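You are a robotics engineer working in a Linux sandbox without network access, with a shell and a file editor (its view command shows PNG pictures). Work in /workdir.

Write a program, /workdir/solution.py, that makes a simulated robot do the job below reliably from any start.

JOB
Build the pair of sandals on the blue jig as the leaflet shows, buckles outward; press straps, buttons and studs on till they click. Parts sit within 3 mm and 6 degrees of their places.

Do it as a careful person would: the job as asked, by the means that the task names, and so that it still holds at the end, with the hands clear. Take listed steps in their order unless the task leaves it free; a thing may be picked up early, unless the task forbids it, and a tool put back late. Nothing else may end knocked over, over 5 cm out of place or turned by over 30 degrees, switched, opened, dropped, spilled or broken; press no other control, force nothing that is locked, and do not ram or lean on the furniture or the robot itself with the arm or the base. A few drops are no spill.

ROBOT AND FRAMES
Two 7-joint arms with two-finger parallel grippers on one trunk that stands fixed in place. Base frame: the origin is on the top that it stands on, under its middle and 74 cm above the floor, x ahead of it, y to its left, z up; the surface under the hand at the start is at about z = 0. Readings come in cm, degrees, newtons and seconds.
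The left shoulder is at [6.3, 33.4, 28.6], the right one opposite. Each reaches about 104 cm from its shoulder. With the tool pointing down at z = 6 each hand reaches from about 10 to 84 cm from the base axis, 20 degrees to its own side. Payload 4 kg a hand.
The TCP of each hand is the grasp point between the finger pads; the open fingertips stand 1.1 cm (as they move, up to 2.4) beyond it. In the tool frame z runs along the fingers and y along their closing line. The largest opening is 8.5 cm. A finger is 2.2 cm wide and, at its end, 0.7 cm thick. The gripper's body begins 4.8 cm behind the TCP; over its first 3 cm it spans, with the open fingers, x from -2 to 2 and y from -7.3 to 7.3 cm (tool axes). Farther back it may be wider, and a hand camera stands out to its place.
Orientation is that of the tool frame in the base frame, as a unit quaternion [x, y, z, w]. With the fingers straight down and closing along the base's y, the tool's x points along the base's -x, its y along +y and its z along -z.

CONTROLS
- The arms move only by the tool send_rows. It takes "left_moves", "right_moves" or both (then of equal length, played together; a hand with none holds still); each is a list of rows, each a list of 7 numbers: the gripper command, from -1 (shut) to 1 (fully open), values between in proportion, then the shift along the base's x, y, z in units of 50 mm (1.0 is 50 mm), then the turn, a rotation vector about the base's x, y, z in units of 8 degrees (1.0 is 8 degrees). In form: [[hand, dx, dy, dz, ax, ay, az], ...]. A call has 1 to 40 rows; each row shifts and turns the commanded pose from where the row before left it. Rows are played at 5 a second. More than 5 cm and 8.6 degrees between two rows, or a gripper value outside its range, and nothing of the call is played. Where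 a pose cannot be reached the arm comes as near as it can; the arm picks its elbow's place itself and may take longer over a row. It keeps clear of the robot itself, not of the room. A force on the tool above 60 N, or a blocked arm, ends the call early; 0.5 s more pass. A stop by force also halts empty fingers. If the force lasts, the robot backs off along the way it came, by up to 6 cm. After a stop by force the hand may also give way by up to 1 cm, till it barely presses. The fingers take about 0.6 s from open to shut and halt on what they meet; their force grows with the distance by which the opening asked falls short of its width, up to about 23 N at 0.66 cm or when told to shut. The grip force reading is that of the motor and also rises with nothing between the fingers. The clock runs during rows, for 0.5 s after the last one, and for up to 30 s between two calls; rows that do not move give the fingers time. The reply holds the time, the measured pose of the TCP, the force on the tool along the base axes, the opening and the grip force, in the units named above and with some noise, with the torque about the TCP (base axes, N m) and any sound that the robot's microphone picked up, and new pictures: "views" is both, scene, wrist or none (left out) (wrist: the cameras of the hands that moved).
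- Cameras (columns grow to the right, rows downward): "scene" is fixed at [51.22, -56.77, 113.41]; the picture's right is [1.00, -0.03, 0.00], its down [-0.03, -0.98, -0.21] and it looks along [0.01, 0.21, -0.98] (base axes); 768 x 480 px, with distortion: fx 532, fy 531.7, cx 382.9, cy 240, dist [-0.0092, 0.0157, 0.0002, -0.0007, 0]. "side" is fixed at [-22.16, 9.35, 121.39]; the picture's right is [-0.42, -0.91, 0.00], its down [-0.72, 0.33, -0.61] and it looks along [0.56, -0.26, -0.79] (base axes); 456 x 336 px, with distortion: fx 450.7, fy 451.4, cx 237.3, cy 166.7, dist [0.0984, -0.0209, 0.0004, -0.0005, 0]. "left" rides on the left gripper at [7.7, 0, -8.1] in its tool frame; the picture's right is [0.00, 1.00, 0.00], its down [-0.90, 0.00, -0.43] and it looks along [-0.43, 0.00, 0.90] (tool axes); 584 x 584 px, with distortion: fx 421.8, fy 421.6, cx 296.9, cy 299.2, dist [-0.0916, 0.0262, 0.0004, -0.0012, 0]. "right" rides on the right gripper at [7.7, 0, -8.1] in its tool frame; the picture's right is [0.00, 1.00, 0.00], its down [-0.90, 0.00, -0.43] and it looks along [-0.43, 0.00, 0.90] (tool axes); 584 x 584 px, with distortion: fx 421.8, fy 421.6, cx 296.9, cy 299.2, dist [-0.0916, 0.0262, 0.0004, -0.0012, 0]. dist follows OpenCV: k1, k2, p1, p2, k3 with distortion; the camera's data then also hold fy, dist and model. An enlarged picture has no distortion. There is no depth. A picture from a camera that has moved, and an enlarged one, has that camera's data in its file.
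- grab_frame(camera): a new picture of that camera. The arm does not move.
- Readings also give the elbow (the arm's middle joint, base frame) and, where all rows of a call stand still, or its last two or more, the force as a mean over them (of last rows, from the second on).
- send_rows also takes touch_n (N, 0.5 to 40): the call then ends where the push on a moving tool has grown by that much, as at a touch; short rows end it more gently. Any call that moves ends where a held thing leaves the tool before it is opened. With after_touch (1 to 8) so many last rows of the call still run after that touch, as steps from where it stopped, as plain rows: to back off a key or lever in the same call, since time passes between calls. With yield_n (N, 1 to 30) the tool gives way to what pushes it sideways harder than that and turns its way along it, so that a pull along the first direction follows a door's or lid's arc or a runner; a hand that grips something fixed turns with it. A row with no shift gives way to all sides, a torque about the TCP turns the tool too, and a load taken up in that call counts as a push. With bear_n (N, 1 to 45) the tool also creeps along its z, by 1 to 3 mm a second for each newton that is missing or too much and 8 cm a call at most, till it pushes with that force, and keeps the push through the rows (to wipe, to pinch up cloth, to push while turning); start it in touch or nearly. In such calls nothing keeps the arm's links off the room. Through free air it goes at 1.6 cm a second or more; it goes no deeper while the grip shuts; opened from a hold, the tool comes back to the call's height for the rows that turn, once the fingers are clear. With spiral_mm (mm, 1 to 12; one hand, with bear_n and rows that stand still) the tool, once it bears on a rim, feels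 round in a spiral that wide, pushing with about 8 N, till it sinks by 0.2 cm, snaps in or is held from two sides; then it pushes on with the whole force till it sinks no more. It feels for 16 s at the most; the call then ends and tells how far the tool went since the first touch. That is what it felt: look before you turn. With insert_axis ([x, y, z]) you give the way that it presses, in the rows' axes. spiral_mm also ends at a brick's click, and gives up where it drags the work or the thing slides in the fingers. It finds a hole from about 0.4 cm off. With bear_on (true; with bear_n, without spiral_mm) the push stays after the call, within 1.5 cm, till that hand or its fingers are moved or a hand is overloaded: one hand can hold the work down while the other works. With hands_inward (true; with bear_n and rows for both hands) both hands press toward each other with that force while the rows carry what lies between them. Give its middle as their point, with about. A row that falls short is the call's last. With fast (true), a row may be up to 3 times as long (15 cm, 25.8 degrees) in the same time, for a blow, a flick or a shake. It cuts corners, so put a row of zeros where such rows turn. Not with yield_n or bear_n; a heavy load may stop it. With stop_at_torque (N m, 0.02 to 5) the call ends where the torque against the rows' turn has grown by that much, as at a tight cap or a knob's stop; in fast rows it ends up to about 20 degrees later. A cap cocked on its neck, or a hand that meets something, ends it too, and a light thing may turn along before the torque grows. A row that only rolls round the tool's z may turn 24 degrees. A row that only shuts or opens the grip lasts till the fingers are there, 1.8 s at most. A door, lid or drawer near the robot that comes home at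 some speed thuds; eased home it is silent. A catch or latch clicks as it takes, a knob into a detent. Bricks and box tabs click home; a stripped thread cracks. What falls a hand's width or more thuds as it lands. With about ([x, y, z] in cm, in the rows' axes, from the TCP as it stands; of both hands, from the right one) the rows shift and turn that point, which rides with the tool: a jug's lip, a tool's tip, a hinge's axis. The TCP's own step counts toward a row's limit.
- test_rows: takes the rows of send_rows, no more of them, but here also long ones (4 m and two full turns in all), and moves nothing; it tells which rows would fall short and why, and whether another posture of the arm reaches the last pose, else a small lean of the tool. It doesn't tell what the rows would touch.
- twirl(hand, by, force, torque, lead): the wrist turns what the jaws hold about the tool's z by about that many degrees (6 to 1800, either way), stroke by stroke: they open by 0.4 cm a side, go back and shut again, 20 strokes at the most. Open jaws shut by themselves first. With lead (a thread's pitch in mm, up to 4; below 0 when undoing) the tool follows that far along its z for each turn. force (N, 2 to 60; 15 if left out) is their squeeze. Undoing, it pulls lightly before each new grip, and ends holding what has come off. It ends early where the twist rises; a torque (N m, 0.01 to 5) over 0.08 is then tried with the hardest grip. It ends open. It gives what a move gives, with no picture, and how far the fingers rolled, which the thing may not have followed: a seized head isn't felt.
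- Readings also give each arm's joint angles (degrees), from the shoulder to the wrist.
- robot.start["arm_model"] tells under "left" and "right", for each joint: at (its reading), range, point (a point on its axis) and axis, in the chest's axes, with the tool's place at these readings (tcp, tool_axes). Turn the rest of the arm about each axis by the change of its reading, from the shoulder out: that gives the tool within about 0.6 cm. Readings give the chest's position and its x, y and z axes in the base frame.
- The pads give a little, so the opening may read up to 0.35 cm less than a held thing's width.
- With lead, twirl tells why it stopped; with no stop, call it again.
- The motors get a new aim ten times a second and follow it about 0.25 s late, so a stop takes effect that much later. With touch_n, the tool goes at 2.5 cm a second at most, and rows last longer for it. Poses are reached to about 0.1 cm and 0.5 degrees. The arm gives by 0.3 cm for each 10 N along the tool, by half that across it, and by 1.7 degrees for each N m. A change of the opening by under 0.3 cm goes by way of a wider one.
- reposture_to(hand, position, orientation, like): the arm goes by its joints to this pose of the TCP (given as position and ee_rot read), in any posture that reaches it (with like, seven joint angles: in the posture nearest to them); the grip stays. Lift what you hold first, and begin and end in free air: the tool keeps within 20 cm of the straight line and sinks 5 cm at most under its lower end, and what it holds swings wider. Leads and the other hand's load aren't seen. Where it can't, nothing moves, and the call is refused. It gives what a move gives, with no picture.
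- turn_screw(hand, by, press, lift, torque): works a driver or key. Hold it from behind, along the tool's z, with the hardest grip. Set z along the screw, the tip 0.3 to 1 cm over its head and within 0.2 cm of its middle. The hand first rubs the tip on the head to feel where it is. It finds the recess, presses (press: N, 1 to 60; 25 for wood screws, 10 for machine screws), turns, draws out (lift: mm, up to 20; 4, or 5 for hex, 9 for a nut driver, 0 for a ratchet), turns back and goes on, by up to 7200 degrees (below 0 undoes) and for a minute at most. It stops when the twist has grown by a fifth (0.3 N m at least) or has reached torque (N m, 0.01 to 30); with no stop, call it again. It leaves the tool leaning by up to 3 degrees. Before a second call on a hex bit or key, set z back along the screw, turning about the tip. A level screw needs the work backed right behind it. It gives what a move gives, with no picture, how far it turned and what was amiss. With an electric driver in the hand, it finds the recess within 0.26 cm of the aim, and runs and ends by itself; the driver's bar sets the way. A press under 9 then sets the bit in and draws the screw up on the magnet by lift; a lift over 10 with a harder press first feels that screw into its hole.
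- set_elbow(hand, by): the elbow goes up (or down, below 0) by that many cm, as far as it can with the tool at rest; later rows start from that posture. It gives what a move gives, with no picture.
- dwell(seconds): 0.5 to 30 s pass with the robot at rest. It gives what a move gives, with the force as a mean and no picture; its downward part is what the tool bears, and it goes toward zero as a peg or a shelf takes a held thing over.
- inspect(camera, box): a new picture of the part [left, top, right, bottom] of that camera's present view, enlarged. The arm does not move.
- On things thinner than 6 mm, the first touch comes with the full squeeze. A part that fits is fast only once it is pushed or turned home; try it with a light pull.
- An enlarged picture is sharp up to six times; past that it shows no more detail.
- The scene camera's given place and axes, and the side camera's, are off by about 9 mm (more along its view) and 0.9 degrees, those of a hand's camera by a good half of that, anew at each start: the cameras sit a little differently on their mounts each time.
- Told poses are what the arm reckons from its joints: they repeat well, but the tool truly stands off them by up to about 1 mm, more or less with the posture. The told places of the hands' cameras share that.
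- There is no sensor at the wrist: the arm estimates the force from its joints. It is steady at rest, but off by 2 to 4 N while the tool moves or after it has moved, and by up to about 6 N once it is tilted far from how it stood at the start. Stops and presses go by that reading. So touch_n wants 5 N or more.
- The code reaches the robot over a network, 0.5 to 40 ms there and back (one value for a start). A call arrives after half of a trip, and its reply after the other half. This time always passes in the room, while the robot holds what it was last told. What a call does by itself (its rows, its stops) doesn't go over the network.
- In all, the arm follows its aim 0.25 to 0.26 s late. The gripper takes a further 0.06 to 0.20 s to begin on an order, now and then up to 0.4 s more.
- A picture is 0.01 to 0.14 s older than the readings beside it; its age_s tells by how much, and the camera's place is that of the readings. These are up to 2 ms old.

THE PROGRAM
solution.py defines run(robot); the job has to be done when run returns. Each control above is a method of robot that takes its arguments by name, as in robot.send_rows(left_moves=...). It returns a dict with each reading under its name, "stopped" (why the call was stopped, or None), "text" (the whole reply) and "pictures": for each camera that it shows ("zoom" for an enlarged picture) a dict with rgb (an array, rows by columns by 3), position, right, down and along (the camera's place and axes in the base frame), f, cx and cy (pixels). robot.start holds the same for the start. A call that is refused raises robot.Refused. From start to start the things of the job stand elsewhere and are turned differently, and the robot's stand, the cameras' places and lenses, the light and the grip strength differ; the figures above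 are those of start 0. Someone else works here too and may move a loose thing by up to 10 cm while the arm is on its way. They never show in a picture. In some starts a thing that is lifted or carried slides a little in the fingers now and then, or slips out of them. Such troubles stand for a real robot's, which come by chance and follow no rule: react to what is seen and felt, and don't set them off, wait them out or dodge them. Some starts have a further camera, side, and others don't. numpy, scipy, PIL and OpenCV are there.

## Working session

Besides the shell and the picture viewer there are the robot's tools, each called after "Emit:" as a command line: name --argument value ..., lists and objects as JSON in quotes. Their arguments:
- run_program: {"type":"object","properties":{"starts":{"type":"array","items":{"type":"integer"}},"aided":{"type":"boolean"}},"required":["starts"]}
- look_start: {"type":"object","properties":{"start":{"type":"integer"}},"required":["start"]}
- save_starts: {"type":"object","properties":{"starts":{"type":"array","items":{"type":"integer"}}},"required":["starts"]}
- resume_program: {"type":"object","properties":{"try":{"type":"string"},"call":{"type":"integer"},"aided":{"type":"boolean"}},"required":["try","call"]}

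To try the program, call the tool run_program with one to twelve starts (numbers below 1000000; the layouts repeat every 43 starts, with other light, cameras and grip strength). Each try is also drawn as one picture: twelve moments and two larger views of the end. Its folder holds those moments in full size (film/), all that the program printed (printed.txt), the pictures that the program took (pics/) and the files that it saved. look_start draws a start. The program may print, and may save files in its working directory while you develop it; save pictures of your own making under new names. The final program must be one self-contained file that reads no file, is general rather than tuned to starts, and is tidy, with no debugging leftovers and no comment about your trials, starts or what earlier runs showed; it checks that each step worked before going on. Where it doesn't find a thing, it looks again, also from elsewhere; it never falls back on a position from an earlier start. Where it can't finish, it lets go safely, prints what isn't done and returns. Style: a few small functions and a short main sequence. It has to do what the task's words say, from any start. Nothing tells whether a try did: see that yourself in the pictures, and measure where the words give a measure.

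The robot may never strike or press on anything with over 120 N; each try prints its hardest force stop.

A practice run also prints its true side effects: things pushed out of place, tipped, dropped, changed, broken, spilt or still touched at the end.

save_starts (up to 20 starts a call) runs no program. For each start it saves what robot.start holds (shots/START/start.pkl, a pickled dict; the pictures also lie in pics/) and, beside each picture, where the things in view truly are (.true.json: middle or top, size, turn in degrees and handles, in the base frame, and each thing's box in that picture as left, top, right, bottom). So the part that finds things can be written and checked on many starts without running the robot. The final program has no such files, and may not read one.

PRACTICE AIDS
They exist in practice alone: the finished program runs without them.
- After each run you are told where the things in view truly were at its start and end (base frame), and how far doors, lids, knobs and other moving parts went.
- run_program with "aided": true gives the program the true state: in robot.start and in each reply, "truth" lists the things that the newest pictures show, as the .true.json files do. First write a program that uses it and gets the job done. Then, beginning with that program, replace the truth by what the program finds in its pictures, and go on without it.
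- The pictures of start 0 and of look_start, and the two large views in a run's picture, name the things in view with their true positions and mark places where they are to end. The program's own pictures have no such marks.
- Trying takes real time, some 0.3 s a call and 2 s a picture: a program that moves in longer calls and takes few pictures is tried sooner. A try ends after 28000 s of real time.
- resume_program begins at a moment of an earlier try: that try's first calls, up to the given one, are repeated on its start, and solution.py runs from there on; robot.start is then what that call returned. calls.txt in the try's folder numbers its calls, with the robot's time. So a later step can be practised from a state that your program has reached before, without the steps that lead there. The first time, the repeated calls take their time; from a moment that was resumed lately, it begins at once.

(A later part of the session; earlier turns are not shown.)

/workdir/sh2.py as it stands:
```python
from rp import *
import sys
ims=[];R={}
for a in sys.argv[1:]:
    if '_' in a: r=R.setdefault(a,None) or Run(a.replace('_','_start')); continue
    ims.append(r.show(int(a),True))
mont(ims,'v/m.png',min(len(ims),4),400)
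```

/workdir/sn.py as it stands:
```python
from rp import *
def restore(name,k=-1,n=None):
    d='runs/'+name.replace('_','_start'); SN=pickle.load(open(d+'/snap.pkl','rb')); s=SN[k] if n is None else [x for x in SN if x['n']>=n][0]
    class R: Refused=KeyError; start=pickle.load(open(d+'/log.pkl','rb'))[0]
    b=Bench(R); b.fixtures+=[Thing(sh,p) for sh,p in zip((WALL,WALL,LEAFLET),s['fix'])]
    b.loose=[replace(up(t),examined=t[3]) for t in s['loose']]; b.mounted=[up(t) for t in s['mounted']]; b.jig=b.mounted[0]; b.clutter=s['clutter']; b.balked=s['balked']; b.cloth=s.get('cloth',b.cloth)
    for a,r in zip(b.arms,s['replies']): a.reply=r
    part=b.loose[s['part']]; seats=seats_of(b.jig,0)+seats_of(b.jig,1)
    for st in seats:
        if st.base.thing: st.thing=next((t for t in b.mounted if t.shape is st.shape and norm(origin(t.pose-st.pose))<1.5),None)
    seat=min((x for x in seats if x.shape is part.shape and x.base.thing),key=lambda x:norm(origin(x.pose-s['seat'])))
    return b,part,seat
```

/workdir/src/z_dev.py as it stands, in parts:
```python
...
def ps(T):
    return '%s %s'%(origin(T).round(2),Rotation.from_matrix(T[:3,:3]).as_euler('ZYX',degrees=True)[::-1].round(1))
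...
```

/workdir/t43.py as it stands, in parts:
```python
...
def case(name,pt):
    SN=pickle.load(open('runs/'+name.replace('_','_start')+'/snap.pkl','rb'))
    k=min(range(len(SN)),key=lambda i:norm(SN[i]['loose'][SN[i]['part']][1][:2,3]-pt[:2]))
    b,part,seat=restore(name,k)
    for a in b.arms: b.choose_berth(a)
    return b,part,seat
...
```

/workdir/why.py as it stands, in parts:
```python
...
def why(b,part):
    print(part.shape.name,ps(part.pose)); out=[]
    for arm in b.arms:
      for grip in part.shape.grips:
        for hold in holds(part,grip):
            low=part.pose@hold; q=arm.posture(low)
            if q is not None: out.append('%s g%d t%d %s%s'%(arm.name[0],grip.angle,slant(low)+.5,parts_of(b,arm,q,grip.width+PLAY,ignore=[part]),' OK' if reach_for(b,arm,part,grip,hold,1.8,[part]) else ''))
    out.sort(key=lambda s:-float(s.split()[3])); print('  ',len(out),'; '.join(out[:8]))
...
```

```bash
cd /workdir && cat src/f_plan.py; cat src/d_bench.py
```

```text
# ---------------------------------------------------------------- planning a carry

STEEPEST = 65       # the tool's greatest slant near the table
PLAY = 0.9          # how much wider than a part the fingers open


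@dataclass(eq=False)
class Seat:
    """The place where a part belongs."""
    shape: Shape
    base: 'Seat'            # the seat of what it is mounted on; None on the table
    offset: np.ndarray      # its pose on that
    entry: float = 0.0      # how far above the seat it first meets what guides it
    floor: float = 0.0      # how high the surface around it stands above its underside
    clicks: bool = False
    thing: Thing = None     # the part, once it is there

    @property
    def pose(self):
        return self.base.thing.pose @ self.offset if self.base else self.offset


@dataclass
class Reach:
    """One end of a carry: the tool's pose at the part, and the one above it where free air begins."""
    arm: Arm
    grip: Grip
    hold: np.ndarray        # the tool in the part's frame
    opening: float
    low: np.ndarray
    lift: float             # how far it goes straight up from there
    high: np.ndarray
    joints: np.ndarray
    cost: float
    seat: Seat = None
    grounded: bool = False  # whether the fingertips have to go right down to what the part lies on
    run_up: tuple = (0, 0, 0)       # how far beside the part the fingers come down


def holds(part, grip):
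    """The tool poses, in the part's frame, for a grip: either way round, and tilted about the closing line.

    A tilted finger bears with its lower corner, and one that is all but upright with one side of its pad.
    """
    point, depth, up = grip.point, grip.depth, Z
    if lean(part.pose) > 30:
        point, depth, up = point + 0.4 * Z * (lean(part.pose) < 135), min(0.5, part.shape.size[2] / 2), part.pose[2, :3]
    for flip, tilt in product((-90, 90), (0, 1, -1, 10, -10, 20, -20, 30, -30, 37, -37, 43, -43, 50, -50, 58, -58)):
        cos, sin, _ = heading(abs(tilt))
        sunk = depth + min(sin, 0.14)
        behind = sunk * sin / cos
        chord = min(behind + sunk * cos / max(sin, 0.01), 2.2 / cos)
        from_corner = grip.span / 2 + 0.5 if abs(tilt) == 1 else chord / 2 - behind
        hold, side = frame(point, (grip.angle + flip) * Z), np.copysign(1, tilt)
        hold = hold @ frame(turn=np.degrees(np.arctan2(up @ hold[:3, 0], up[2])) * Y)
        if chord >= grip.span:
            corner = frame((side * from_corner, 0, -sunk), (180 + tilt) * Y)
            yield hold @ corner @ frame((1.1 * side, 0, -fingertip(grip.width)))


def fouls(shape, grip, hold):
    """Whether some other piece of the part is in the fingers' way."""
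    x, y, z = apply(inv(hold), shape.corners).T
    return np.any((abs(x) < 1.1) & (abs(abs(y) - grip.width / 2 - 1.3) < 0.7) & (z < fingertip(grip.width)))


def lowest_tip(tool, gap):
    return apply(tool, np.vstack(finger_blocks(gap)))[:, 2].min()


def reach_for(bench, arm, part, grip, hold, lift, ignore, aside=0):
    """How the arm gets to a part in this hold and away with it, straight up at first; None if it cannot.

    A hand that stays aside opens wider, and draws the part over as it shuts.
    """
    low, load = part.pose @ hold @ frame(aside * Y), Thing(part.shape, inv(hold))
    joints, opening = arm.posture(low), min(grip.width + PLAY + 2 * abs(aside), WIDE_OPEN)
    if joints is None or slant(low) > STEEPEST:
        return None
    room = bench.clearance(arm, joints, opening, ignore=ignore)
    start = raised(low, lift)
    back = low[:3, 2] / low[2, 2] * max(CARRY_HEIGHT - underside(part) - lift, 1.5)
    rises = sorted((back, back + 6 * unit(part.centre * [1, 1, 0]), back * Z),
                   key=lambda rise: bench.stray(part.centre + rise) > bench.stray(part.centre) + 2)
    for rise in rises if room > bench.tightest else ():
        way = [arm.posture(frame(share * rise) @ start) for share in (0.25, 0.6, 1)]
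        if all(posture is not None for posture in way):
            rooms = [room] + [bench.clearance(arm, posture, grip.width, load, ignore) for posture in way]
            rooms.append(bench.clearance(arm, way[-1], ignore=ignore) - 0.3)
            if min(rooms) > bench.tightest and min(rooms[-2:]) > TIGHTEST:
                cost = 5 * max(slant(low), 2 * slant(low) - 48) + strain(joints) + strain(way[-1])
                cost += 150 * max(1.2 - min(rooms), 0) ** 2 + 300 * abs(aside)
                return Reach(arm, grip, hold, opening, low, lift, frame(rise) @ start, way[-1], cost)
    return None


def tip_left(shape, hold):
    """How far a part in this hold is still tipped over when it is laid down, to settle as upright as can be."""
    limit = 59 if hold[2, 0] > 0 else 44        # the camera needs room when it is underneath
    least = 89 if shape.period == 30 else 72    # from less, a round part rocks over onto its crown
    return max(slant(hold) - limit - 5, least) if slant(hold) > limit else 0


def drawback(shape, grip, hold):
    """A cost for a hold that is second choice or leaves the part tipped over."""
    tip = tip_left(shape, hold)
    return grip.risk + 40 * (0.5 < slant(hold) < 2) + 16 * tip + 3 * max(tip - 80, 0) ** 2


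def from_the_side(bench, part, reach):
    """The reach with as long a run-up as there is room for, to get under the cloth's edge."""
    for shift in np.outer((3, 2, 1, 0), unit(reach.low[:3, 0] * [1, 1, 0])):
        joints = reach.arm.posture(frame(shift) @ reach.low)
        if joints is not None and bench.clearance(reach.arm, joints, reach.opening, ignore=[part]) > 0:
            break
    return replace(reach, run_up=shift, cost=reach.cost + 50 * (3 - norm(shift)))


def doubt(bench, reach):
    """A cost for clutter or cloth under the fingers or before the camera, and for being like pick-ups that failed."""
    width, low = reach.grip.width, reach.low
    tips = apply(low, [(0, side * (width / 2 + PLAY), fingertip(width)) for side in (1, -1)])
    likeness = [(low[:3, 1] @ old.low[:3, 1]) ** 2 * (width == old.grip.width)
                + (reach.arm is old.arm and abs(reach.joints - old.joints).max() < 40)
                for old in bench.balked if norm(origin(low - old.low)) < 3]
    cloth = bench.veil(tips.mean(0), origin(low @ CAMERA_MOUNT)) / 2 + 50 * (cdist(tips + reach.run_up, bench.cloth) < 2.5).sum()
    return 20 * (cdist(tips, bench.clutter) < 1.6).sum() + cloth + 300 * sum(likeness)


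def pick_ups(bench, part, grips, ignore):
    """All the ways to pick a part up as it lies, the most promising first."""
    on_rest = len(part.shape.levels) > 1 and abs(underside(part) - part.shape.levels[0]) < 0.3
    floor = max(underside(part) - 0.7 * on_rest, 0)
    choices = [(drawback(part.shape, grip, hold), grip, hold)
               for grip in grips if grip.leans[0] <= lean(part.pose) < grip.leans[1] for hold in holds(part, grip)]
    for risk, grip, hold in sorted(choices, key=lambda choice: choice[0] + 5 * slant(part.pose @ choice[2])):
        low = part.pose @ hold
        lack = max(floor + 0.1 - lowest_tip(low, grip.width), 0)
        hold = inv(part.pose) @ raised(low, lack)
        glances_off = part.shape.under_edge and abs(low[2, 1]) > 0.2 and lack > 0
        if lack > (0.3 if lean(part.pose) < 1 else 0.8) or glances_off or fouls(part.shape, grip, hold):
            continue
        for arm in bench.arms:
            for aside in (0,) if grip.mounts or grip.width > 3 else (0, 1, -1):
                if reach := reach_for(bench, arm, part, grip, hold, 1.8, ignore, aside):
                    reach = from_the_side(bench, part, reach) if bench.under_cloth(part) else reach
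                    cost = reach.cost + risk + doubt(bench, reach) + bench.effort(arm, reach.joints) / 6
                    yield replace(reach, cost=cost, grounded=lack > 0)
                    break


def set_downs(bench, pick, seat, ignore):
    """All the ways to put a part that is held like this into a seat."""
    if seat.base:
        level = seat.pose[2, 3] + seat.floor + 0.7
        ignore = ignore + [seat.base.thing] + [t for t in bench.mounted if t.pose[2, 3] + t.shape.size[2] < level]
    for spin in range(0, 360, seat.shape.period if seat.base else 360):
        part = Thing(seat.shape, seat.pose @ frame(turn=spin * Z))
        short = max(underside(part) + seat.floor - lowest_tip(part.pose @ pick.hold, pick.grip.width), 0)
        if short < (0.1 if seat.base else 1.5):
            if reach := reach_for(bench, pick.arm, part, pick.grip, pick.hold, seat.entry + short + 1, ignore):
                swing = abs(reach.joints - pick.joints).max()
                yield replace(reach, seat=seat, cost=reach.cost + 200 * short + swing / 5 + 15 * bench.stray(part.centre))


def best_carry(bench, part, seat, ignore):
    """The cheapest way for an upright part into a seat, as cost, pick-up and set-down."""
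    best = np.inf, None, None
    for pick in pick_ups(bench, part, [grip for grip in part.shape.grips if grip.mounts], ignore):
        if 5 * slant(pick.low) + pick.grip.risk + 30 > best[0]:
            break
        if pick.cost + 5 * slant(pick.low) + 25 < best[0]:
            for put in set_downs(bench, pick, seat, ignore):
                best = min(best, (pick.cost + put.cost, pick, put), key=itemgetter(0))
    return best


def free_spots(bench, part, lie):
    """Seats on the bare table with room for a part that lies like this, the handiest first."""
    taken = np.vstack([bench.clutter] + [balls_of(thing)[:, :3] for thing in bench.things()]) * [1, 1, 0]
    grid = apply(bench.jig.pose, [(x, y, 0) for x, y in product(range(-38, 39, 2), range(-34, 25, 2))])
    rooms = np.minimum(KDTree(taken).query(grid)[0],
                       [room_around(np.r_[spot + Z, 0][None], [bench.jig] + bench.fixtures) for spot in grid])
    away = cdist(grid[:, :2], [arm.shoulder[:2] for arm in bench.arms])
    merit = np.minimum(rooms, part.shape.size.max() / 2 + 6) - np.maximum(abs(away - 46) - 14, 0).min(1)
    merit = np.where((rooms > part.shape.size[0] / 2 + 2) & (away.min(1) > 16), merit - bench.stray(grid) / 2, -np.inf)
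    lying = Thing(part.shape, lie)
    for _ in range(10):
        spot = grid[merit.argmax()]
        for yaw in range(0, 360, 45) if np.isfinite(merit.max()) else ():
            pose = frame(spot, yaw * Z) @ frame(-np.r_[lying.centre[:2], underside(lying)]) @ lie
            there = Thing(part.shape, pose)
            if min(room_around(np.insert(taken, 3, 0, axis=1), [there]), room_around(balls_of(there), [bench.jig])) > 2:
                yield Seat(part.shape, None, pose)
        merit[norm(grid - spot, axis=1) < 10] = -np.inf


def onward_cost(bench, part, seat, ignore):
    """What it takes to go on with a part that is laid down like this; one that is tipped settles on its side."""
    if lean(part.pose) < 1:
        return best_carry(bench, part, seat, ignore)[0] if seat else 0
    picks = pick_ups(bench, part.leaning(90), part.shape.grips, ignore)
    return next((pick.cost - 150 for pick in picks), np.inf)


def best_stop(bench, part, picks, seat):
    """The cheapest way to a spot from which the part is easier to bring to its seat, as for best_carry."""
    best = np.inf, None, None
    for rank, pick in enumerate(sorted(picks, key=lambda reach: reach.cost)[:24]):
        if best[1] and (rank > 5 or pick.cost + 150 > best[0]):
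            break
        lie = frame(turn=tip_left(part.shape, pick.hold) * unit(np.cross(Z, pick.hold[:3, 2])))
        puts = [put for stop in free_spots(bench, part, lie) for put in set_downs(bench, pick, stop, [part])]
        for tried, put in enumerate(sorted(puts, key=lambda reach: reach.cost)):
            if pick.cost + put.cost + 120 + 8 * tried < best[0]:
                onward = onward_cost(bench, Thing(part.shape, put.seat.pose), seat, [part])
                best = min(best, (pick.cost + put.cost + min(onward, 1200), pick, put), key=itemgetter(0))
    return best


def plan_carry(bench, part, seat=None):
    """Pick-up and set-down of the next carry: into the seat if that can be, or else to a handier spot."""
    cost, pick, put = best_carry(bench, part, seat, [part]) if seat and lean(part.pose) < 1 else (np.inf, None, None)
    if cost > 700:
        picks = islice(pick_ups(bench, part, part.shape.grips, [part]), 80)
        _, pick, put = min((cost - 350, pick, put), best_stop(bench, part, picks, seat), key=itemgetter(0))
    return pick, put


def drag_cost(bench, part, shift):
    """How bad it is to draw a part over the table by this much: for what is in the way, and for the next pick-up."""
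    way = [replace(part, pose=frame(share * shift) @ part.pose) for share in (0.3, 0.6, 1)]
    room = min(room_around(balls_of(stop), bench.things(part) + bench.fixtures) for stop in way)
    swept = cdist(bench.clutter, [stop.centre for stop in way]) < part.shape.size.max() / 2 + 1
    onward = next((pick.cost for pick in pick_ups(bench, way[-1], part.shape.grips, [part])), 2000)
    cramped = max(45 - min(norm(way[-1].centre - arm.shoulder) for arm in bench.arms), 0)
    return onward + 20 * swept.sum() + 100 * (bench.stray(way[-1].centre) + cramped) + 5000 * (room < 0)


def plan_drag(bench, part):
    """Both ends of a stroke in which shut fingers, in a strap's loop or behind a part, bring it into the open."""
    ways = sorted(map(heading, range(0, 360, 30)), key=lambda way: drag_cost(bench, part, 7 * way))
    for way in ways[:6] if underside(part) < 0.5 and not bench.under_cloth(part) else ():
        hooks = part.shape.buckle is not None and way @ unit(part.corners.mean(0) - part.centre) > 0.2
        for back in [0] * int(hooks) + [((part.centre - part.corners) @ way).max() + 2]:
            first, last = (Thing(SPOT, frame(np.r_[part.centre[:2], 0.4] + (run - back) * way)) for run in (0, 9))
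            for start in sorted(pick_ups(bench, first, SPOT.grips, [part]), key=lambda reach: reach.cost):
                clear = cdist(apply(start.low, hand_points(0)[:, :3]), part.corners).min() > 0.55
                if clear and (end := reach_for(bench, start.arm, last, start.grip, start.hold, 3, [part])):
                    return start, end
    return None


# ---------------------------------------------------------------- the workbench

POLE = [Thing(Shape('camera pole', 'black', [block(low, high)]), np.eye(4)) for low, high in (
    ((-4.3, -4.3, 0), (4.3, 4.3, 5)), ((-3, -3, 0), (3, 3, 10)),
    ((-11, -2.7, 9), (7.2, 2.7, 12)), ((-3, -2, 12), (2, 2, 100)))]
DICE = np.random.default_rng(0)
CARRY_HEIGHT = 10.5
TIGHTEST = -0.35        # the least room that will do; the balls' radii hold a margin


def room_around(balls, things):
    """How far the balls (place, radius) stay from the boxes round the things; below 0 where they cut in."""
    room = np.inf
    for thing in things if len(balls) else ():
        local = thing.pose[:3, :3].T @ (balls[:, :3] - origin(thing.pose)).T
        low, high = thing.shape.boxes.transpose(1, 2, 0)[..., None]
        beyond = np.maximum(low - local[:, None], local[:, None] - high)
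        gaps = norm(np.maximum(beyond, 0), axis=0) + np.minimum(beyond.max(0), 0)
        room = min(room, (gaps - balls[:, 3]).min())
    return room


def balls_of(thing):
    return np.insert(thing.corners[::len(thing.shape.corners) // 80 + 1], 3, 0.3, axis=1)


def strain(joints):
    """A cost that grows near the joints' limits, with the elbow drawn back and with the wrist straight."""
    spare = np.minimum(joints - JOINT_LOW, JOINT_HIGH - joints)
    return 3 * (np.maximum(12 - spare, 0).sum() + max(-joints[1], 0) + max(15 - abs(joints[5]), 0))


def detours(start, goal):
    """Lists of postures from start to goal: direct, with the arm drawn up more and more, and then at random."""
    def drawn(joints, share, scatter=0):
        toward = (REST - joints) * [0, 1, 1, 1, 1, 1, 0] + DICE.normal(size=7) * scatter * [2, 1, 0, 1, 2, 1, 3]
        return np.clip(joints + share * toward, JOINT_LOW, JOINT_HIGH)

    yield [goal]
    for share in 0.1, 0.25, 0.5, 1:
        yield [drawn((start + goal) / 2, share), goal]
        yield [drawn(start, share), drawn(goal, share), goal]
    for first, second in DICE.uniform(0.1, 1, (80, 2)):
        yield [drawn(start, first, 20), drawn(goal, second, 20), goal]
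        yield [drawn(start, first / 2, 30), drawn(start, 1), drawn(goal, 1), drawn(goal, second / 2, 30), goal]


class Bench:
    """Both arms and all that is known to stand around them."""

    def __init__(self, robot):
        self.robot = robot
        self.arms = [Arm(robot, 'left'), Arm(robot, 'right')]
        self.jig, self.fixtures, self.loose, self.mounted = None, list(POLE), [], []
        self.clutter = np.zeros((0, 3))     # points where the table is not bare
        self.cloth = np.zeros((0, 3))       # those of them that the cloth covers
        self.unmounted = list(PARTS)
        self.bumps = []                     # where the tool was when an arm met something
        self.balked = []                    # pick-ups that failed
        self.stalls = 0                     # tries in a row that did not get a part off its spot
        self.upset = set()                  # shapes of which a part may have turned over
        self.tightest = TIGHTEST            # less for a part that cannot be got at otherwise

    @property
    def clicks(self):
        return sum(arm.clicks for arm in self.arms)

    def things(self, *without):
        return [thing for thing in self.loose + self.mounted if thing not in without]

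    def shapes(self, colour):
        """What a loose part of this colour can be."""
        return [shape for shape in dict.fromkeys(self.unmounted) if shape.colour == colour]

    def sight(self, view, thing, *extra):
        """What the view shows of one thing among the others."""
        others = [t for t in self.things(thing) if t in self.mounted or t.examined or t.credible]
        return Sight(view, thing.shape.colour, POLE[:3] + others + list(extra))

    def veil(self, point, eye):
        """A cost for looking at a point across the cloth."""
        return 25 * (norm((self.cloth - point - 6 * unit(eye - point))[:, :2], axis=1) < 5).sum()

    def under_cloth(self, part):
        return part.shape.size.max() < 4 and np.any(norm(self.cloth - part.centre, axis=1) < 3)

    def stray(self, points):
        """How far points lie beyond the jig's surroundings, toward the table's edges."""
        return np.maximum(norm((points - self.jig.centre)[..., :2], axis=-1) - 28, 0)

    def other(self, arm):
        return self.arms[arm is self.arms[0]]

    def choose_berth(self, arm):
        """Let an arm wait turned aside if the jig lies before it, as far as the walls allow."""
        before_it = abs(self.jig.centre[1] - arm.shoulder[1]) < 18
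        for outward in range(50 if before_it else -12, -60, -10):
            arm.berth = outward * np.sign(arm.shoulder[1])
            if room_around(arm.skeleton(arm.parked)[1][16:], self.fixtures) > 6:
                break

    def clearance(self, arm, joints, gap=WIDE_OPEN, load=None, ignore=()):
        """The least room that the arm, with a load in its tool frame, has to spare in a posture."""
        tool, links = arm.skeleton(joints)
        hand = hand_points(round(gap, 1))
        hand = np.c_[apply(tool, hand[:, :3]), hand[:, 3]]
        if load:
            hand = np.vstack([hand, balls_of(Thing(load.shape, tool @ load.pose))])
        balls = np.vstack([hand, links[12:]])
        near = [t for t in self.things(*ignore) if norm(origin(t.pose - tool)) < 18 + t.shape.size.max() * 0.7]
        idle_tool, idle = self.other(arm).skeleton(self.other(arm).parked)
        idle = np.vstack([idle, np.r_[apply(idle_tool, -8 * Z), 11.5]])
        return min(room_around(balls, self.fixtures), room_around(balls[balls[:, 2] < 12] + [0, 0, 0.3, 0], near),
                   (cdist(balls[:, :3], idle[:, :3]) - idle[:, 3] - balls[:, 3:]).min(),
                   cdist(hand[:, :3], links[:12, :3]).min() - 5.8, balls[balls[:, 3] > 0.5, 2].min() - 0.8,
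                   *(-0.3 for bump in self.bumps if norm(origin(tool) - bump) < 10))

    def route(self, arm, goal):
        """Postures that lead to the goal past the things in the way, and without dipping toward the table."""
        def room_at(joints):
            return min(self.clearance(arm, joints, arm.gap, arm.load), arm.skeleton(joints)[0][2, 3] - floor)

        floor = min(arm.tool[2, 3], arm.skeleton(goal)[0][2, 3], 11) - 3
        enough = 0.9 * min(1.5, room_at(arm.joints), room_at(goal)) - 0.1
        best_room, best = min(enough, 0) - 0.2, None
        for stops in detours(arm.joints, goal):
            way = [np.linspace(a, b, int(abs(b - a).max() / 12) + 5) for a, b in zip([arm.joints] + stops, stops)]
            rooms = list(takewhile(lambda room: room > best_room, map(room_at, DICE.permutation(np.vstack(way)))))
            if len(rooms) == sum(map(len, way)):
                best_room, best = min(rooms), stops
            if best_room > enough:
                break
        if best is None:
            raise Setback(f'the {arm.name} arm has no free way')
        return best

    def follow_route(self, arm, goal):
        """Go to a posture, gently with a load. From anything unseen, back off and keep away."""
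        for stop in self.route(arm, goal):
            start = arm.joints
            if not (arm.glide if arm.load else arm.swing)(stop):
                self.bumps.append(origin(arm.tool))
                arm.swing(start)
                raise Setback(f'the {arm.name} arm met something')

    def travel(self, arm, joints):
        """Take the arm through free air to a posture, with the other arm out of the way."""
        self.park(self.other(arm))
        self.follow_route(arm, joints)

    def park(self, arm):
        if abs(arm.joints - arm.parked).max() > 8:
            self.follow_route(arm, arm.parked)

    def effort(self, arm, joints):
        """The cost of going to a posture from where the arms are."""
        idle = self.other(arm)
        return abs(joints - arm.joints).max() + abs(idle.joints - idle.parked).max() + strain(joints)

    def look(self, point, width, distance, dislike, arms=None):
        """Go and look at a point. dislike rates an aim: a pose at the camera with z toward the point."""
        options = []
        for lean, bearing, roll in product((5, 20, 35, 50), range(0, 360, 30), range(0, 360, 30)):
            aim = frame(point, lean * heading(bearing)) @ frame(distance * Z, 180 * heading(roll / 2))
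            for arm in arms or self.arms:
                joints = arm.posture(aim @ frame(turn=17 * Y) @ frame(-origin(arm.mount)))
                if joints is not None:
                    options.append((dislike(aim) + self.effort(arm, joints), arm, joints, origin(aim)))
        columns = np.vstack([arm.skeleton(REST)[1][:12, :3] for arm in self.arms])
        for _, arm, joints, eye in sorted(options, key=lambda option: option[0])[:300]:
            ray = np.linspace(point, eye, 20)[2 if width < 40 else 14:]
            in_view = room_around(np.insert(ray, 3, 1.5, axis=1), self.fixtures) > 0 and cdist(ray, columns).min() > 6.5
            if in_view and self.clearance(arm, joints) > 2.5:
                with suppress(Setback):
                    self.travel(arm, joints)
                    return arm.picture(point, width)
        raise Setback('there is no place to look from')
```

```bash
cd /workdir && cat t43.py | head -60; ls runs/027_start60 | head -20; grep -n "NOPLAN\|PLAN" runs/027_start60/log.txt | tail -4
```

```text
from sn import *
from why import why,parts_of
CASES=(('016_28',[2.56,-44.48,2]),('016_24',[92.63,-35.08,2]),('016_23',[18.96,-40.77,2]),('016_28',[0.75,24.3,2]),('016_9',[-4.57,25.5,2]),('016_24',[59.8,32,1]),('016_9',[15.26,-10.16,1]),('016_2',[103.6,-37.4,1]),('016_14',[32.89,28.91,1]),('016_20',[40.48,-19.5,1]))
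def case(name,pt):
    SN=pickle.load(open('runs/'+name.replace('_','_start')+'/snap.pkl','rb'))
    k=min(range(len(SN)),key=lambda i:norm(SN[i]['loose'][SN[i]['part']][1][:2,3]-pt[:2]))
    b,part,seat=restore(name,k)
    for a in b.arms: b.choose_berth(a)
    return b,part,seat
if __name__=='__main__':
  for c in CASES[:5]:
    b,part,seat=case(*c); why(b,part); print([ps(inv(b.jig.pose)@f.pose) for f in b.fixtures[4:6]])
  st=b.robot.start; print([j for j in st['arm_model']['left']['range']])
calls.txt
film
film.png
fits.pkl
log.pkl
log.txt
pics
printed.txt
snap.pkl
solution.py
457:PLAN large flower [ 72.31 -25.68   1.7 ] [-0.  -0.  15.2] 0.98 right tilt 0 cost 195 69 home cpu 1.3
482:PLAN small flower [ 76.58 -29.94   1.7 ] [ 0.  -0.  15.2] 0.99 right tilt 0 cost 6 37 home cpu 0.4
509:PLAN small flower [39.64  8.75  1.7 ] [-0.  -0.  11.4] 0.94 right tilt 0 cost 6 34 home cpu 0.9
534:NOPLAN green button [ 72.23 -32.4   -0.  ] [-0.  -0.   4.6]
```

```bash
cd /workdir && cat src/z_dev.py; cat src/c_arm.py
```

```text
# ---- dev
import pickle, time, traceback, re
np.set_printoptions(precision=2, suppress=True, linewidth=200)
LOG=[]; T0=time.time(); NPIC=[0]
def ps(T):
    return '%s %s'%(origin(T).round(2),Rotation.from_matrix(T[:3,:3]).as_euler('ZYX',degrees=True)[::-1].round(1))
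class Rec:
    def __init__(s,robot):
        s.r=robot; s.start=robot.start; s.Refused=robot.Refused; s.t=0; s.n=0
    def __getattr__(s,name):
        def call(**kw):
            s.n+=1
            if time.time()-T0>LIMIT: raise TimeoutError
            try: r=getattr(s.r,name)(**kw)
            except s.Refused as e:
                LOG.append((name,kw,str(e))); print('  REFUSED',name,str(e)[:150],np.round(kw.get('like',0))); raise
            q={k:v for k,v in r.items() if k!='pictures'}
            q['pictures']={c:dict(p,rgb=cv2.imencode('.jpg',p['rgb'],[1,97,cv2.IMWRITE_JPEG_SAMPLING_FACTOR,cv2.IMWRITE_JPEG_SAMPLING_FACTOR_444])[1]) for c,p in (r.get('pictures') or {}).items()}
            LOG.append((name,kw,q)); s.t=r.get('time',s.t)
            if name=='inspect': NPIC[0]+=1
            elif name in('send_rows','reposture_to'):
                h=kw.get('hand') or ('left' if 'left_moves' in kw else 'right')
                extra=[l for l in r['text'].split('\n') if l and not l.startswith(('left_','right_','time','chest','truth','left joints','right joints','head pan','stops so far'))]
                print('   #%d t%.0f %s %s p%s F%s gap %.2f'%(s.n,s.t,name[:4],h[0],np.array(r[h+'_position']),np.array(r[h+'_contact_force']).round(0),r[h+'_finger_gap']),np.round(r[h+'_joint angles']).astype(int) if name[0]=='r' else '',re.sub(r'stopped in row \d+ .\w+ hand.: the force on the tool changed.*got','TOUCH',' '.join(extra))[:200])
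            return r
        return call
VIEWS=[]; FITS=[]
def pk(t): return (t.shape.name,t.pose.copy(),float(t.support))
_vi=View.__init__
def _v(s,picture,arm=None):
    _vi(s,picture,arm); s.n=len(LOG)
    if arm: VIEWS.append(dict(n=s.n,arm=arm.name,gap=arm.gap,gains=s.gains))
View.__init__=_v
_si=Sight.__init__
def _s(s,view,colour,others=(),*a,**k): _si(s,view,colour,others,*a,**k); s.others=[pk(t) for t in others if t not in POLE]
Sight.__init__=_s
_fit=fit
def fit(thing,sights,slack,reach,axes=np.eye(4)):
    out=_fit(thing,sights,slack,reach,axes); who=__import__('sys')._getframe(1).f_code.co_name
    if who not in('<listcomp>','<genexpr>','recognise','recognise_fallen','fit_both','check_load','standing_flowers'):
        FITS.append(dict(who=who,a=pk(thing),b=pk(out),sights=[(s.view.n,s.others) for s in sights],slack=slack,reach=reach,axes=axes,n=sights[-1].view.n))
        print('  fit #%d %s %s %s %.2f'%(sights[-1].view.n,who,thing.shape.name,ps(inv(thing.pose)@out.pose),out.support))
    return out
_recognise=recognise
def recognise(sight,*a,**k):
    who=__import__('sys')._getframe(1).f_code.co_name
    for t in _recognise(sight,*a,**k):
        FITS.append(dict(who='recognise',a=pk(t),b=pk(t),sights=[(sight.view.n,sight.others)],n=sight.view.n))
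        yield t
SNAP=[]
def snap(tag,**k):
    b=BENCH; SNAP.append(dict(tag=tag,n=len(LOG),fix=[t.pose for t in b.fixtures[4:]],loose=[pk(t)+(t.examined,) for t in b.loose],mounted=[pk(t) for t in b.mounted],clutter=b.clutter,cloth=b.cloth,balked=[],replies=[{k:v for k,v in a.reply.items() if k!='pictures'} for a in b.arms],**k))
def logfit(who,a,b,sights):
    FITS.extend(dict(who=who,a=pk(a),b=pk(b),sights=[(s.view.n,s.others) for s in sights[:i+1]],n=sights[i].view.n) for i in range(len(sights)))
_mo=make_out
def make_out(bench,sights,guess):
    c=time.process_time(); t=_mo(bench,sights,guess); logfit('make_out',guess,t,sights)
    print('  see #%d #%d %s (%.2f) -> %s %s %.2f cpu %.1f'%(sights[0].view.n,sights[1].view.n,guess.shape.name,guess.support,t.shape.name,ps(t.pose),t.support,time.process_time()-c)); return t
_su=shows_underside
def shows_underside(bench,t):
    u=_su(bench,t); T=[x['tilt'] for x in LOG[-1][2].get('truth') or [] if 'tilt' in x and norm(np.array(x.get('centre',[0,0,99]))-t.centre)<1]
    print('  FLIP #%d'%len(LOG),t.shape.name,u,T,'WRONG' if T and (T[0]>90)!=u else ''); return u
_fb=fit_both
def fit_both(thing,sights,*a):
    t=_fb(thing,sights,*a)
    if __import__('sys')._getframe(1).f_code.co_name=='lies_home':
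        logfit('lies_home',thing,t,sights); print('  HOME #%d %s %s dz %.2f sup %.2f'%(sights[1].view.n,t.shape.name,ps(inv(thing.pose)@t.pose),(t.corners-thing.corners)[:,2].max(),t.support))
    return t
_cl=check_load
def check_load(bench,arm):
    a=arm.load; v=_cl(bench,arm); A,B=(replace(t,pose=v.tool@t.pose) for t in (a,arm.load)); ax=level_axes(v.tool)[:3,:3]
    FITS.append(dict(who='check_load',a=pk(A),b=pk(B),sights=[(v.n,[pk(t) for t in bench.things()])],n=v.n))
    print('  load #%d %s %s %.2f'%(v.n,(B.centre-A.centre)@ax,(turn_of(B.pose@inv(A.pose))@ax).round(1),B.support)); return v
_pc=plan_carry
def plan_carry(bench,part,seat=None):
    snap('plan',part=bench.loose.index(part),seat=seat and seat.pose); c=time.process_time(); pick,put=_pc(bench,part,seat)
    if pick is None:
        print('NOPLAN',part.shape.name,ps(part.pose)); NOPLAN.append(1)
        if len(NOPLAN)>6: NOPLAN.clear(); raise KeyError
        return pick,put
    print('PLAN',part.shape.name,ps(part.pose),round(part.support,2),pick.arm.name,'tilt',round(slant(pick.low)),'cost',round(pick.cost),round(put.cost),'home' if put.seat is seat else 'RELAY '+ps(put.seat.pose),'cpu %.1f'%(time.process_time()-c)); return pick,put
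_dr=drag
def drag(bench,part,a,b): print('! DRAG',part.shape.name,a.arm.name,ps(a.low),origin(b.low-a.low)); _dr(bench,part,a,b)
_in=insert
def insert(arm,seat,home):
    n=len(LOG); ok=_in(arm,seat,home); T=[l[2] for l in LOG[n:]]; h=arm.name
    print('  INS',seat.shape.name,'OK' if ok else 'MISS','#%d'%n,(np.array(T[0][h+'_position'])-origin(home))@level_axes(home)[:3,:2],' '.join('%.2f/%.0f%s'%(r[h+'_position'][2]-home[2,3],r[h+'_contact_force'][2],'<%s>'%r['heard'] if r.get('heard') else '') for r in T[1:])); return ok
_pa=press_again
def press_again(bench,part): print('! PRESS AGAIN',part.shape.name); _pa(bench,part)
NOPLAN=[]; LIMIT=3300; SEEN=[]; DROP=0.0; SEED=1
_pu=pick_up
PEND=[]
def drop(arm,rng):
    print('! DROP',arm.load.shape.name); load=arm.load; arm.load=None; a=arm.aim
    t=frame(origin(a),rng.uniform(0,20)*heading(rng.uniform(0,360)))@frame(-origin(a))@a
    if (q:=arm.posture(t)) is not None and BENCH.clearance(arm,q)>2.5: arm.slide(t)
    arm.open_to(arm.gap+1.5); arm.load=load; arm.open_to(0)
def pick_up(bench,part,reach):
    PEND.clear(); _pu(bench,part,reach); arm=reach.arm; key=(part.shape.name,len(bench.mounted))
    if 'truth' in bench.robot.start and key not in SEEN:
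        SEEN.append(key); rng=np.random.default_rng([len(SEEN),int(abs(bench.jig.centre[1])*100),SEED])
        if rng.random()<DROP*(0.6 if part.shape.rims is not None else 1):
            f=rng.uniform(-.3,1.1)
            if f<0: drop(arm,rng)
            PEND.append((min(f,1),rng))
_gl=Arm.glide
def _g(arm,joints):
    if PEND and arm.load:
        f,rng=PEND.pop(); _gl(arm,arm.joints+f*(joints-arm.joints)); drop(arm,rng)
    return _gl(arm,joints)
Arm.glide=_g
_ds=do_step
def do_step(bench,seats):
    seats=[s for s in seats if s.base.thing]
    try: seats and _ds(bench,seats)
    except (Setback,KeyError) as e: print('Not done (dev):',[s.shape.name for s in seats if not s.thing],e)
_bi=Bench.__init__
def _b(s,robot):
    global BENCH; _bi(s,robot); BENCH=s
Bench.__init__=_b
_run=run
def run(robot):
    rec=Rec(robot); import sys; out=sys.stdout
    if type(robot).__name__!='Replay': sys.stdout=open('log.txt','w',buffering=1)
    try: _run(rec)
    except Exception: traceback.print_exc(file=__import__('sys').stdout)
    finally:
        if type(robot).__name__!='Replay':
            pickle.dump((robot.start,LOG),open('log.pkl','wb'))
        pickle.dump(SNAP,open('snap.pkl','wb'))
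        pickle.dump((VIEWS,FITS,{a.name:a.mount for a in BENCH.arms}),open('fits.pkl','wb'))
        if type(robot).__name__!='Replay':
            sys.stdout=out; print(''.join([l for l in open('log.txt') if l.startswith(('Not','Trace','Setb','Both')) and 'slipped' not in l][-4:]),end='')
        print('END sim %.0f real %.0f cpu %.0f pics %d'%(rec.t,time.time()-T0,time.process_time(),NPIC[0]))
# ---------------------------------------------------------------- the arms

UPPER_ARM, FOREARM, HAND = 42.08, 31.43, 30.95
JOINT_LOW = np.array([-105, -40, -180, 8, -165, -113, -168])
JOINT_HIGH = np.array([105, 115, 180, 142, 165, 113, 168])
REST = np.array([0, 0, 0, 62, 0, 110, 0])
STAGE = np.array([25, 40, 25, 60, 20, 40, 45])      # how far the joints go at a time with a load
WIDE_OPEN = 8.5


def fingertip(gap):
    """How far the fingertips stand beyond the TCP."""
    return np.sqrt(5.75 ** 2 - (gap / 2 - 0.55) ** 2) - 3.3


def finger_blocks(gap):
    """Pads, their backing and the knuckles, in the tool frame."""
    tip, inner = fingertip(gap), gap / 2
    one = [block((-1.1, inner, tip - 3.75), (1.1, inner + 0.7, tip)),
           block((-1.1, inner + 0.3, tip - 4.2), (1.1, inner + 1.4, tip - 0.65)),
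           block((-1.9, inner + 0.3, -7.8), (1.9, inner + 3.1, tip - 4.2))]
    return one + [piece * [1, -1, 1] for piece in one]


@lru_cache(maxsize=None)
def hand_points(gap):
    """Points all over the hand, in the tool frame, and the room that each wants around it."""
    body = [block((-2, -6.3, -9.5), (2, 6.3, -4.8)), block((-5.2, -3.8, -17), (4, 3.8, -8)),
            block((6.4, -2.2, -11.3), (9.8, 2.2, -8)), block((4, -4.5, -16.3), (7.8, 4.5, -13.5))]
    inner_links = block((-1.9, -gap / 2, -4), (1.9, gap / 2, fingertip(gap) - 5))
    rows = []
    for pieces, spacing, room in ((finger_blocks(gap) + [inner_links], 1.2, 0.3), (body, 2.5, 0.8)):
        for piece in pieces:
            ticks = [np.linspace(a, b, int((b - a) / spacing) + 2) for a, b in zip(piece.min(0), piece.max(0))]
            rows += [(*point, room) for point in product(*ticks)]
    return np.array(rows)


class Arm:
    """One arm with its gripper and camera."""

    def __init__(self, robot, name):
        self.robot, self.name, self.reply = robot, name, robot.start
        side = 1 if name == 'left' else -1
        self.signs = np.array([-side, 1, side, 1, side, 1, side])
        self.shoulder = np.array([6, 33 * side, 28.57])
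        self.lens = robot.start['pictures'][name]
        self.mount, self.gains = CAMERA_MOUNT, None
        self.aim, self.opening = self.tool, WIDE_OPEN       # as last commanded
        self.berth = -12 * side                             # the first joint's angle while it waits
        self.load = None                                    # the held part, in the tool frame
        self.clicks = 0                                     # joints heard to snap, less those heard to pop

    def reading(self, key):
        return np.array(self.reply[f'{self.name}_{key}'], float)

    @property
    def tool(self):
        return frame(self.reading('position'), Rotation.from_quat(self.reading('ee_rot')).as_rotvec(degrees=True))

    @property
    def gap(self):
        return float(np.clip(self.reading('finger_gap'), 0, WIDE_OPEN))

    @property
    def joints(self):
        return self.reading('joint angles') * self.signs

    @property
    def parked(self):
        """The raised posture in which the arm waits."""
        return np.r_[self.berth, REST[1:6], np.clip(self.joints[6], -150, 150)]

    @property
    def empty(self):
        return self.gap < 0.15 or 'left the tool' in str(self.reply['stopped'])

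    def posture(self, tool):
        """The joint angles for a tool pose with the elbow up, or None where it is out of reach."""
        wrist = apply(tool, -HAND * Z) - self.shoulder
        bend = np.arccos(np.clip((wrist @ wrist - UPPER_ARM ** 2 - FOREARM ** 2) / (2 * UPPER_ARM * FOREARM), -1, 1))
        pitch = np.arccos(unit(wrist)[2]) - np.arctan2(FOREARM * np.sin(bend), UPPER_ARM + FOREARM * np.cos(bend))
        swing, pitch, bend = np.degrees([np.arctan2(wrist[1], wrist[0]), pitch, bend])
        rest = frame(turn=-(pitch + bend) * Y) @ frame(turn=-swing * Z) @ tool
        twist, nod, roll = np.degrees([np.arctan2(rest[1, 2], rest[0, 2]), np.arccos(np.clip(rest[2, 2], -1, 1)),
                                       np.arctan2(-rest[2, 1], rest[2, 0])])
        if abs(twist) > 110:
            twist, nod, roll = twist % 360 - 180, -nod, roll % 360 - 180
        joints = np.array([swing, pitch, 0, bend, twist, nod, roll])
        return joints if np.all((joints > JOINT_LOW) & (joints < JOINT_HIGH)) else None

    def skeleton(self, joints):
        """The tool pose at these joint angles, and balls (place, radius) that cover the links."""
        link, places = frame(self.shoulder), [self.shoulder * [1, 1, 0], self.shoulder]
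        for k, length in enumerate((UPPER_ARM, FOREARM, HAND / 2)):
            link = link @ frame(turn=joints[2 * k] * Z) @ frame(turn=joints[2 * k + 1] * Y) @ frame(length * Z)
            places.append(origin(link))
        balls = np.vstack([np.linspace(a, b, 8) for a, b in zip(places, places[1:])])
        return link @ frame(HAND / 2 * Z, (joints[6] + 180) * Z), np.c_[balls, np.repeat([5, 6.5, 6, 5], 8)]

    def note(self, reply, aim):
        """Take in the reply to a move; True if the move ran to its end."""
        self.reply, heard = reply, str(reply.get('heard', ''))
        arrived = not reply['stopped'] and 'out of reach' not in reply['text']
        self.aim = aim if arrived else self.tool
        self.clicks += heard.count('snap') - heard.count('pop')
        if self.load and self.empty:
            raise Setback(f'the {self.load.shape.name} slipped out of the fingers')
        return arrived

    def swing(self, joints, halvings=1):
        """Go by the joints to this posture; True if nothing stopped it."""
        tool, _ = self.skeleton(joints)
        try:
            reply = self.robot.reposture_to(
                hand=self.name, position=origin(tool).tolist(), like=(joints * self.signs).tolist(),
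                orientation=Rotation.from_matrix(tool[:3, :3]).as_quat().tolist())
        except self.robot.Refused as refusal:
            if halvings == 0:
                raise Setback(f'the {self.name} arm finds no way') from refusal
            return all(self.swing(stop, halvings - 1) for stop in ((self.joints + joints) / 2, joints))
        return self.note(reply, tool)

    def slide(self, *goals, pace=2.0, **options):
        """Go straight from one tool pose to the next, by at most pace cm a row; True if nothing stopped it."""
        steps = []
        for start, goal in zip((self.aim, *goals), goals):
            way = np.r_[origin(goal) - origin(start), turn_of(goal @ inv(start))]
            count = int(max(norm(way[:3]) / pace, norm(way[3:]) / 7)) + 1
            steps += [way / count / [5, 5, 5, 8, 8, 8]] * count
        rows = np.insert(steps + [np.zeros(6)], 0, 2 * self.opening / WIDE_OPEN - 1, axis=1).tolist()
        return all(self.note(self.robot.send_rows(**{f'{self.name}_moves': rows[k:k + 40]}, **options), goals[-1])
                   for k in range(0, len(rows), 40))

    def glide(self, joints):
        """Like swing, but slowly; in short stages, as the elbow drifts sideways during rows."""
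        way = np.linspace(self.joints, joints, 2 * int((abs(joints - self.joints) / STAGE).max()) + 3)
        for halfway, stop in zip(way[1::2], way[2::2]):
            self.slide(self.skeleton(halfway)[0], self.skeleton(stop)[0])
            if self.reply['stopped'] or not self.swing(stop):
                return False
        return True

    def lower(self, depth, touch):
        """Go slowly straight down, till the push has grown by touch newtons."""
        start = self.aim
        self.slide(raised(start, -depth), pace=0.15, touch_n=touch)
        if "row's line" in str(self.reply['stopped']):
            self.aim = raised(start, (self.tool - start)[2, 3])

    def press(self, done, limit):
        """Push down little by little till done() or the push reaches the limit, then ease off."""
        for _ in range(16):
            if done() or self.reading('contact_force')[2] > limit:
                break
            self.lower(0.09, 20)
        self.ease_off()

    def ease_off(self):
        self.slide(raised(self.aim, (self.tool - self.aim)[2, 3]))

    def open_to(self, opening):
        self.opening = min(opening, WIDE_OPEN)
        self.slide(self.aim)

    def picture(self, point, width):
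        """A view from the hand's camera of about this width around a point."""
        lens, side = self.lens, len(self.lens['rgb'])
        local = apply(inv(self.tool @ self.mount), point)
        ray = local[:2] / local[2]
        middle = [lens['cx'], lens['cy']] + lens['f'] * ray * (1 + lens['dist'][0] * min(ray @ ray, 1))
        size = int(np.clip(lens['f'] * width / local[2], side / 6, side))
        left, top = np.clip(middle - size / 2, 0, side - size).astype(int).tolist()
        reply = self.robot.inspect(camera=self.name, box=[left, top, left + size, top + size])
        view = View(reply['pictures']['zoom'], self)
        self.gains = view.gains
        return view
```

```bash
cd /workdir && cat why.py | head -50; cat > t90.py <<'E'
from t43 import *
b,part,seat=case('027_60',np.array([72.23,-32.4,0]))
for t in b.loose: print(t.shape.name,ps(t.pose),round(t.support,2),t.examined)
print(ps(b.jig.pose),[ps(f.pose) for f in b.fixtures[4:]])
why(b,part)
E
python3 t90.py; python3 sh2.py 027_60 490 492 494 496
```

```text
from mc import *
def parts_of(b,arm,q,gap=WIDE_OPEN,load=None,ignore=()):
    tool,links=arm.skeleton(q); hand=hand_points(round(gap,1)); hand=np.c_[apply(tool,hand[:,:3]),hand[:,3]]
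    if load: hand=np.vstack([hand,balls_of(Thing(load.shape,tool@load.pose))])
    balls=np.vstack([hand,links[12:]]); o=b.other(arm); it,idle=o.skeleton(o.parked); idle=np.vstack([idle,np.r_[apply(it,-8*Z),11.5]])
    r=[(room_around(hand,[t]),'h-'+t.shape.name) for t in b.fixtures]+[(room_around(links[12:],[t]),'l-'+t.shape.name) for t in b.fixtures]+[(room_around(balls+[0,0,.3,0],[t]),t.shape.name) for t in b.things(*ignore)]
    r+=[((cdist(balls[:,:3],idle[:,:3])-idle[:,3]-balls[:,3:]).min(),'idle'),(cdist(hand[:,:3],links[:12,:3]).min()-5.8,'self'),(balls[balls[:,3]>.5,2].min()-.8,'table')]
    return '%.1f %s'%min(r)
def why(b,part):
    print(part.shape.name,ps(part.pose)); out=[]
    for arm in b.arms:
      for grip in part.shape.grips:
        for hold in holds(part,grip):
            low=part.pose@hold; q=arm.posture(low)
            if q is not None: out.append('%s g%d t%d %s%s'%(arm.name[0],grip.angle,slant(low)+.5,parts_of(b,arm,q,grip.width+PLAY,ignore=[part]),' OK' if reach_for(b,arm,part,grip,hold,1.8,[part]) else ''))
    out.sort(key=lambda s:-float(s.split()[3])); print('  ',len(out),'; '.join(out[:8]))
_r=Bench.route
def route(b,arm,goal):
    try: return _r(b,arm,goal)
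    except Setback:
        print('ROUTE',arm.name,arm.joints.round(),parts_of(b,arm,arm.joints,arm.gap,arm.load),goal.round(),parts_of(b,arm,goal,arm.gap,arm.load),[a.berth for a in b.arms]); print('   ',[parts_of(b,arm,q,arm.gap,arm.load) for q in np.linspace(arm.joints,goal,8)]); raise
if "R" in sys.argv: Bench.route=route; sys.argv.remove("R")
_l=Bench.look
def look(b,point,width,distance,dislike,arms=None):
    try: return _l(b,point,width,distance,dislike,arms)
    except Setback: print('LOOK',point,width,distance,[a.name for a in arms or []]); raise
Bench.look=look
if __name__=='__main__':
    for a in sys.argv[1:]:
        if ':' in a: k,n=a.split(':'); why(*play(int(k),n)[:2])
        else: play(int(a))
left sole [ 64.29 -31.12   0.  ] [  0.   0. -80.] 0.3 False
left sole [77.3  11.42  0.  ] [ 0.  0. 50.] 0.35 False
yellow button [ 72.2  -23.25   0.  ] [-0.  0. -3.] 0.67 False
green stud [ 82.34 -37.23   0.  ] [ 0.  -0.   1.7] 1.0 False
left sole [77.93  6.    0.  ] [  0.   0. 140.] 0.34 False
yellow stud [ 61.41 -45.68   0.  ] [  0.   -0.  -12.4] 0.73 False
yellow button [52.6  -2.41  0.  ] [-0.  -0.  -1.5] 0.92 False
yellow stud [32.06 -4.62  0.  ] [-0.  -0.  -0.1] 1.0 True
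green button [ 72.23 -32.4   -0.  ] [-0.  -0.   4.6] 1.0 True
[ 46.48 -20.78   0.  ] [  0.    0.  -44.9] ['[78.95 11.81  0.  ] [  0.    0.  -44.9]', '[ 78.79 -52.96   0.  ] [  -0.     0.  -134.9]', '[62.42 -0.81  0.2 ] [ 62.    0.  -46.9]']
green button [ 72.23 -32.4   -0.  ] [-0.  -0.   4.6]
   294 r g90 t20 -0.8 left sole; r g105 t43 -0.8 left sole; r g105 t43 -0.8 left sole; r g105 t50 -0.8 left sole; r g105 t58 -0.8 left sole; l g45 t50 -0.9 left sole; l g60 t43 -0.9 left sole; l g60 t43 -0.9 left sole
```

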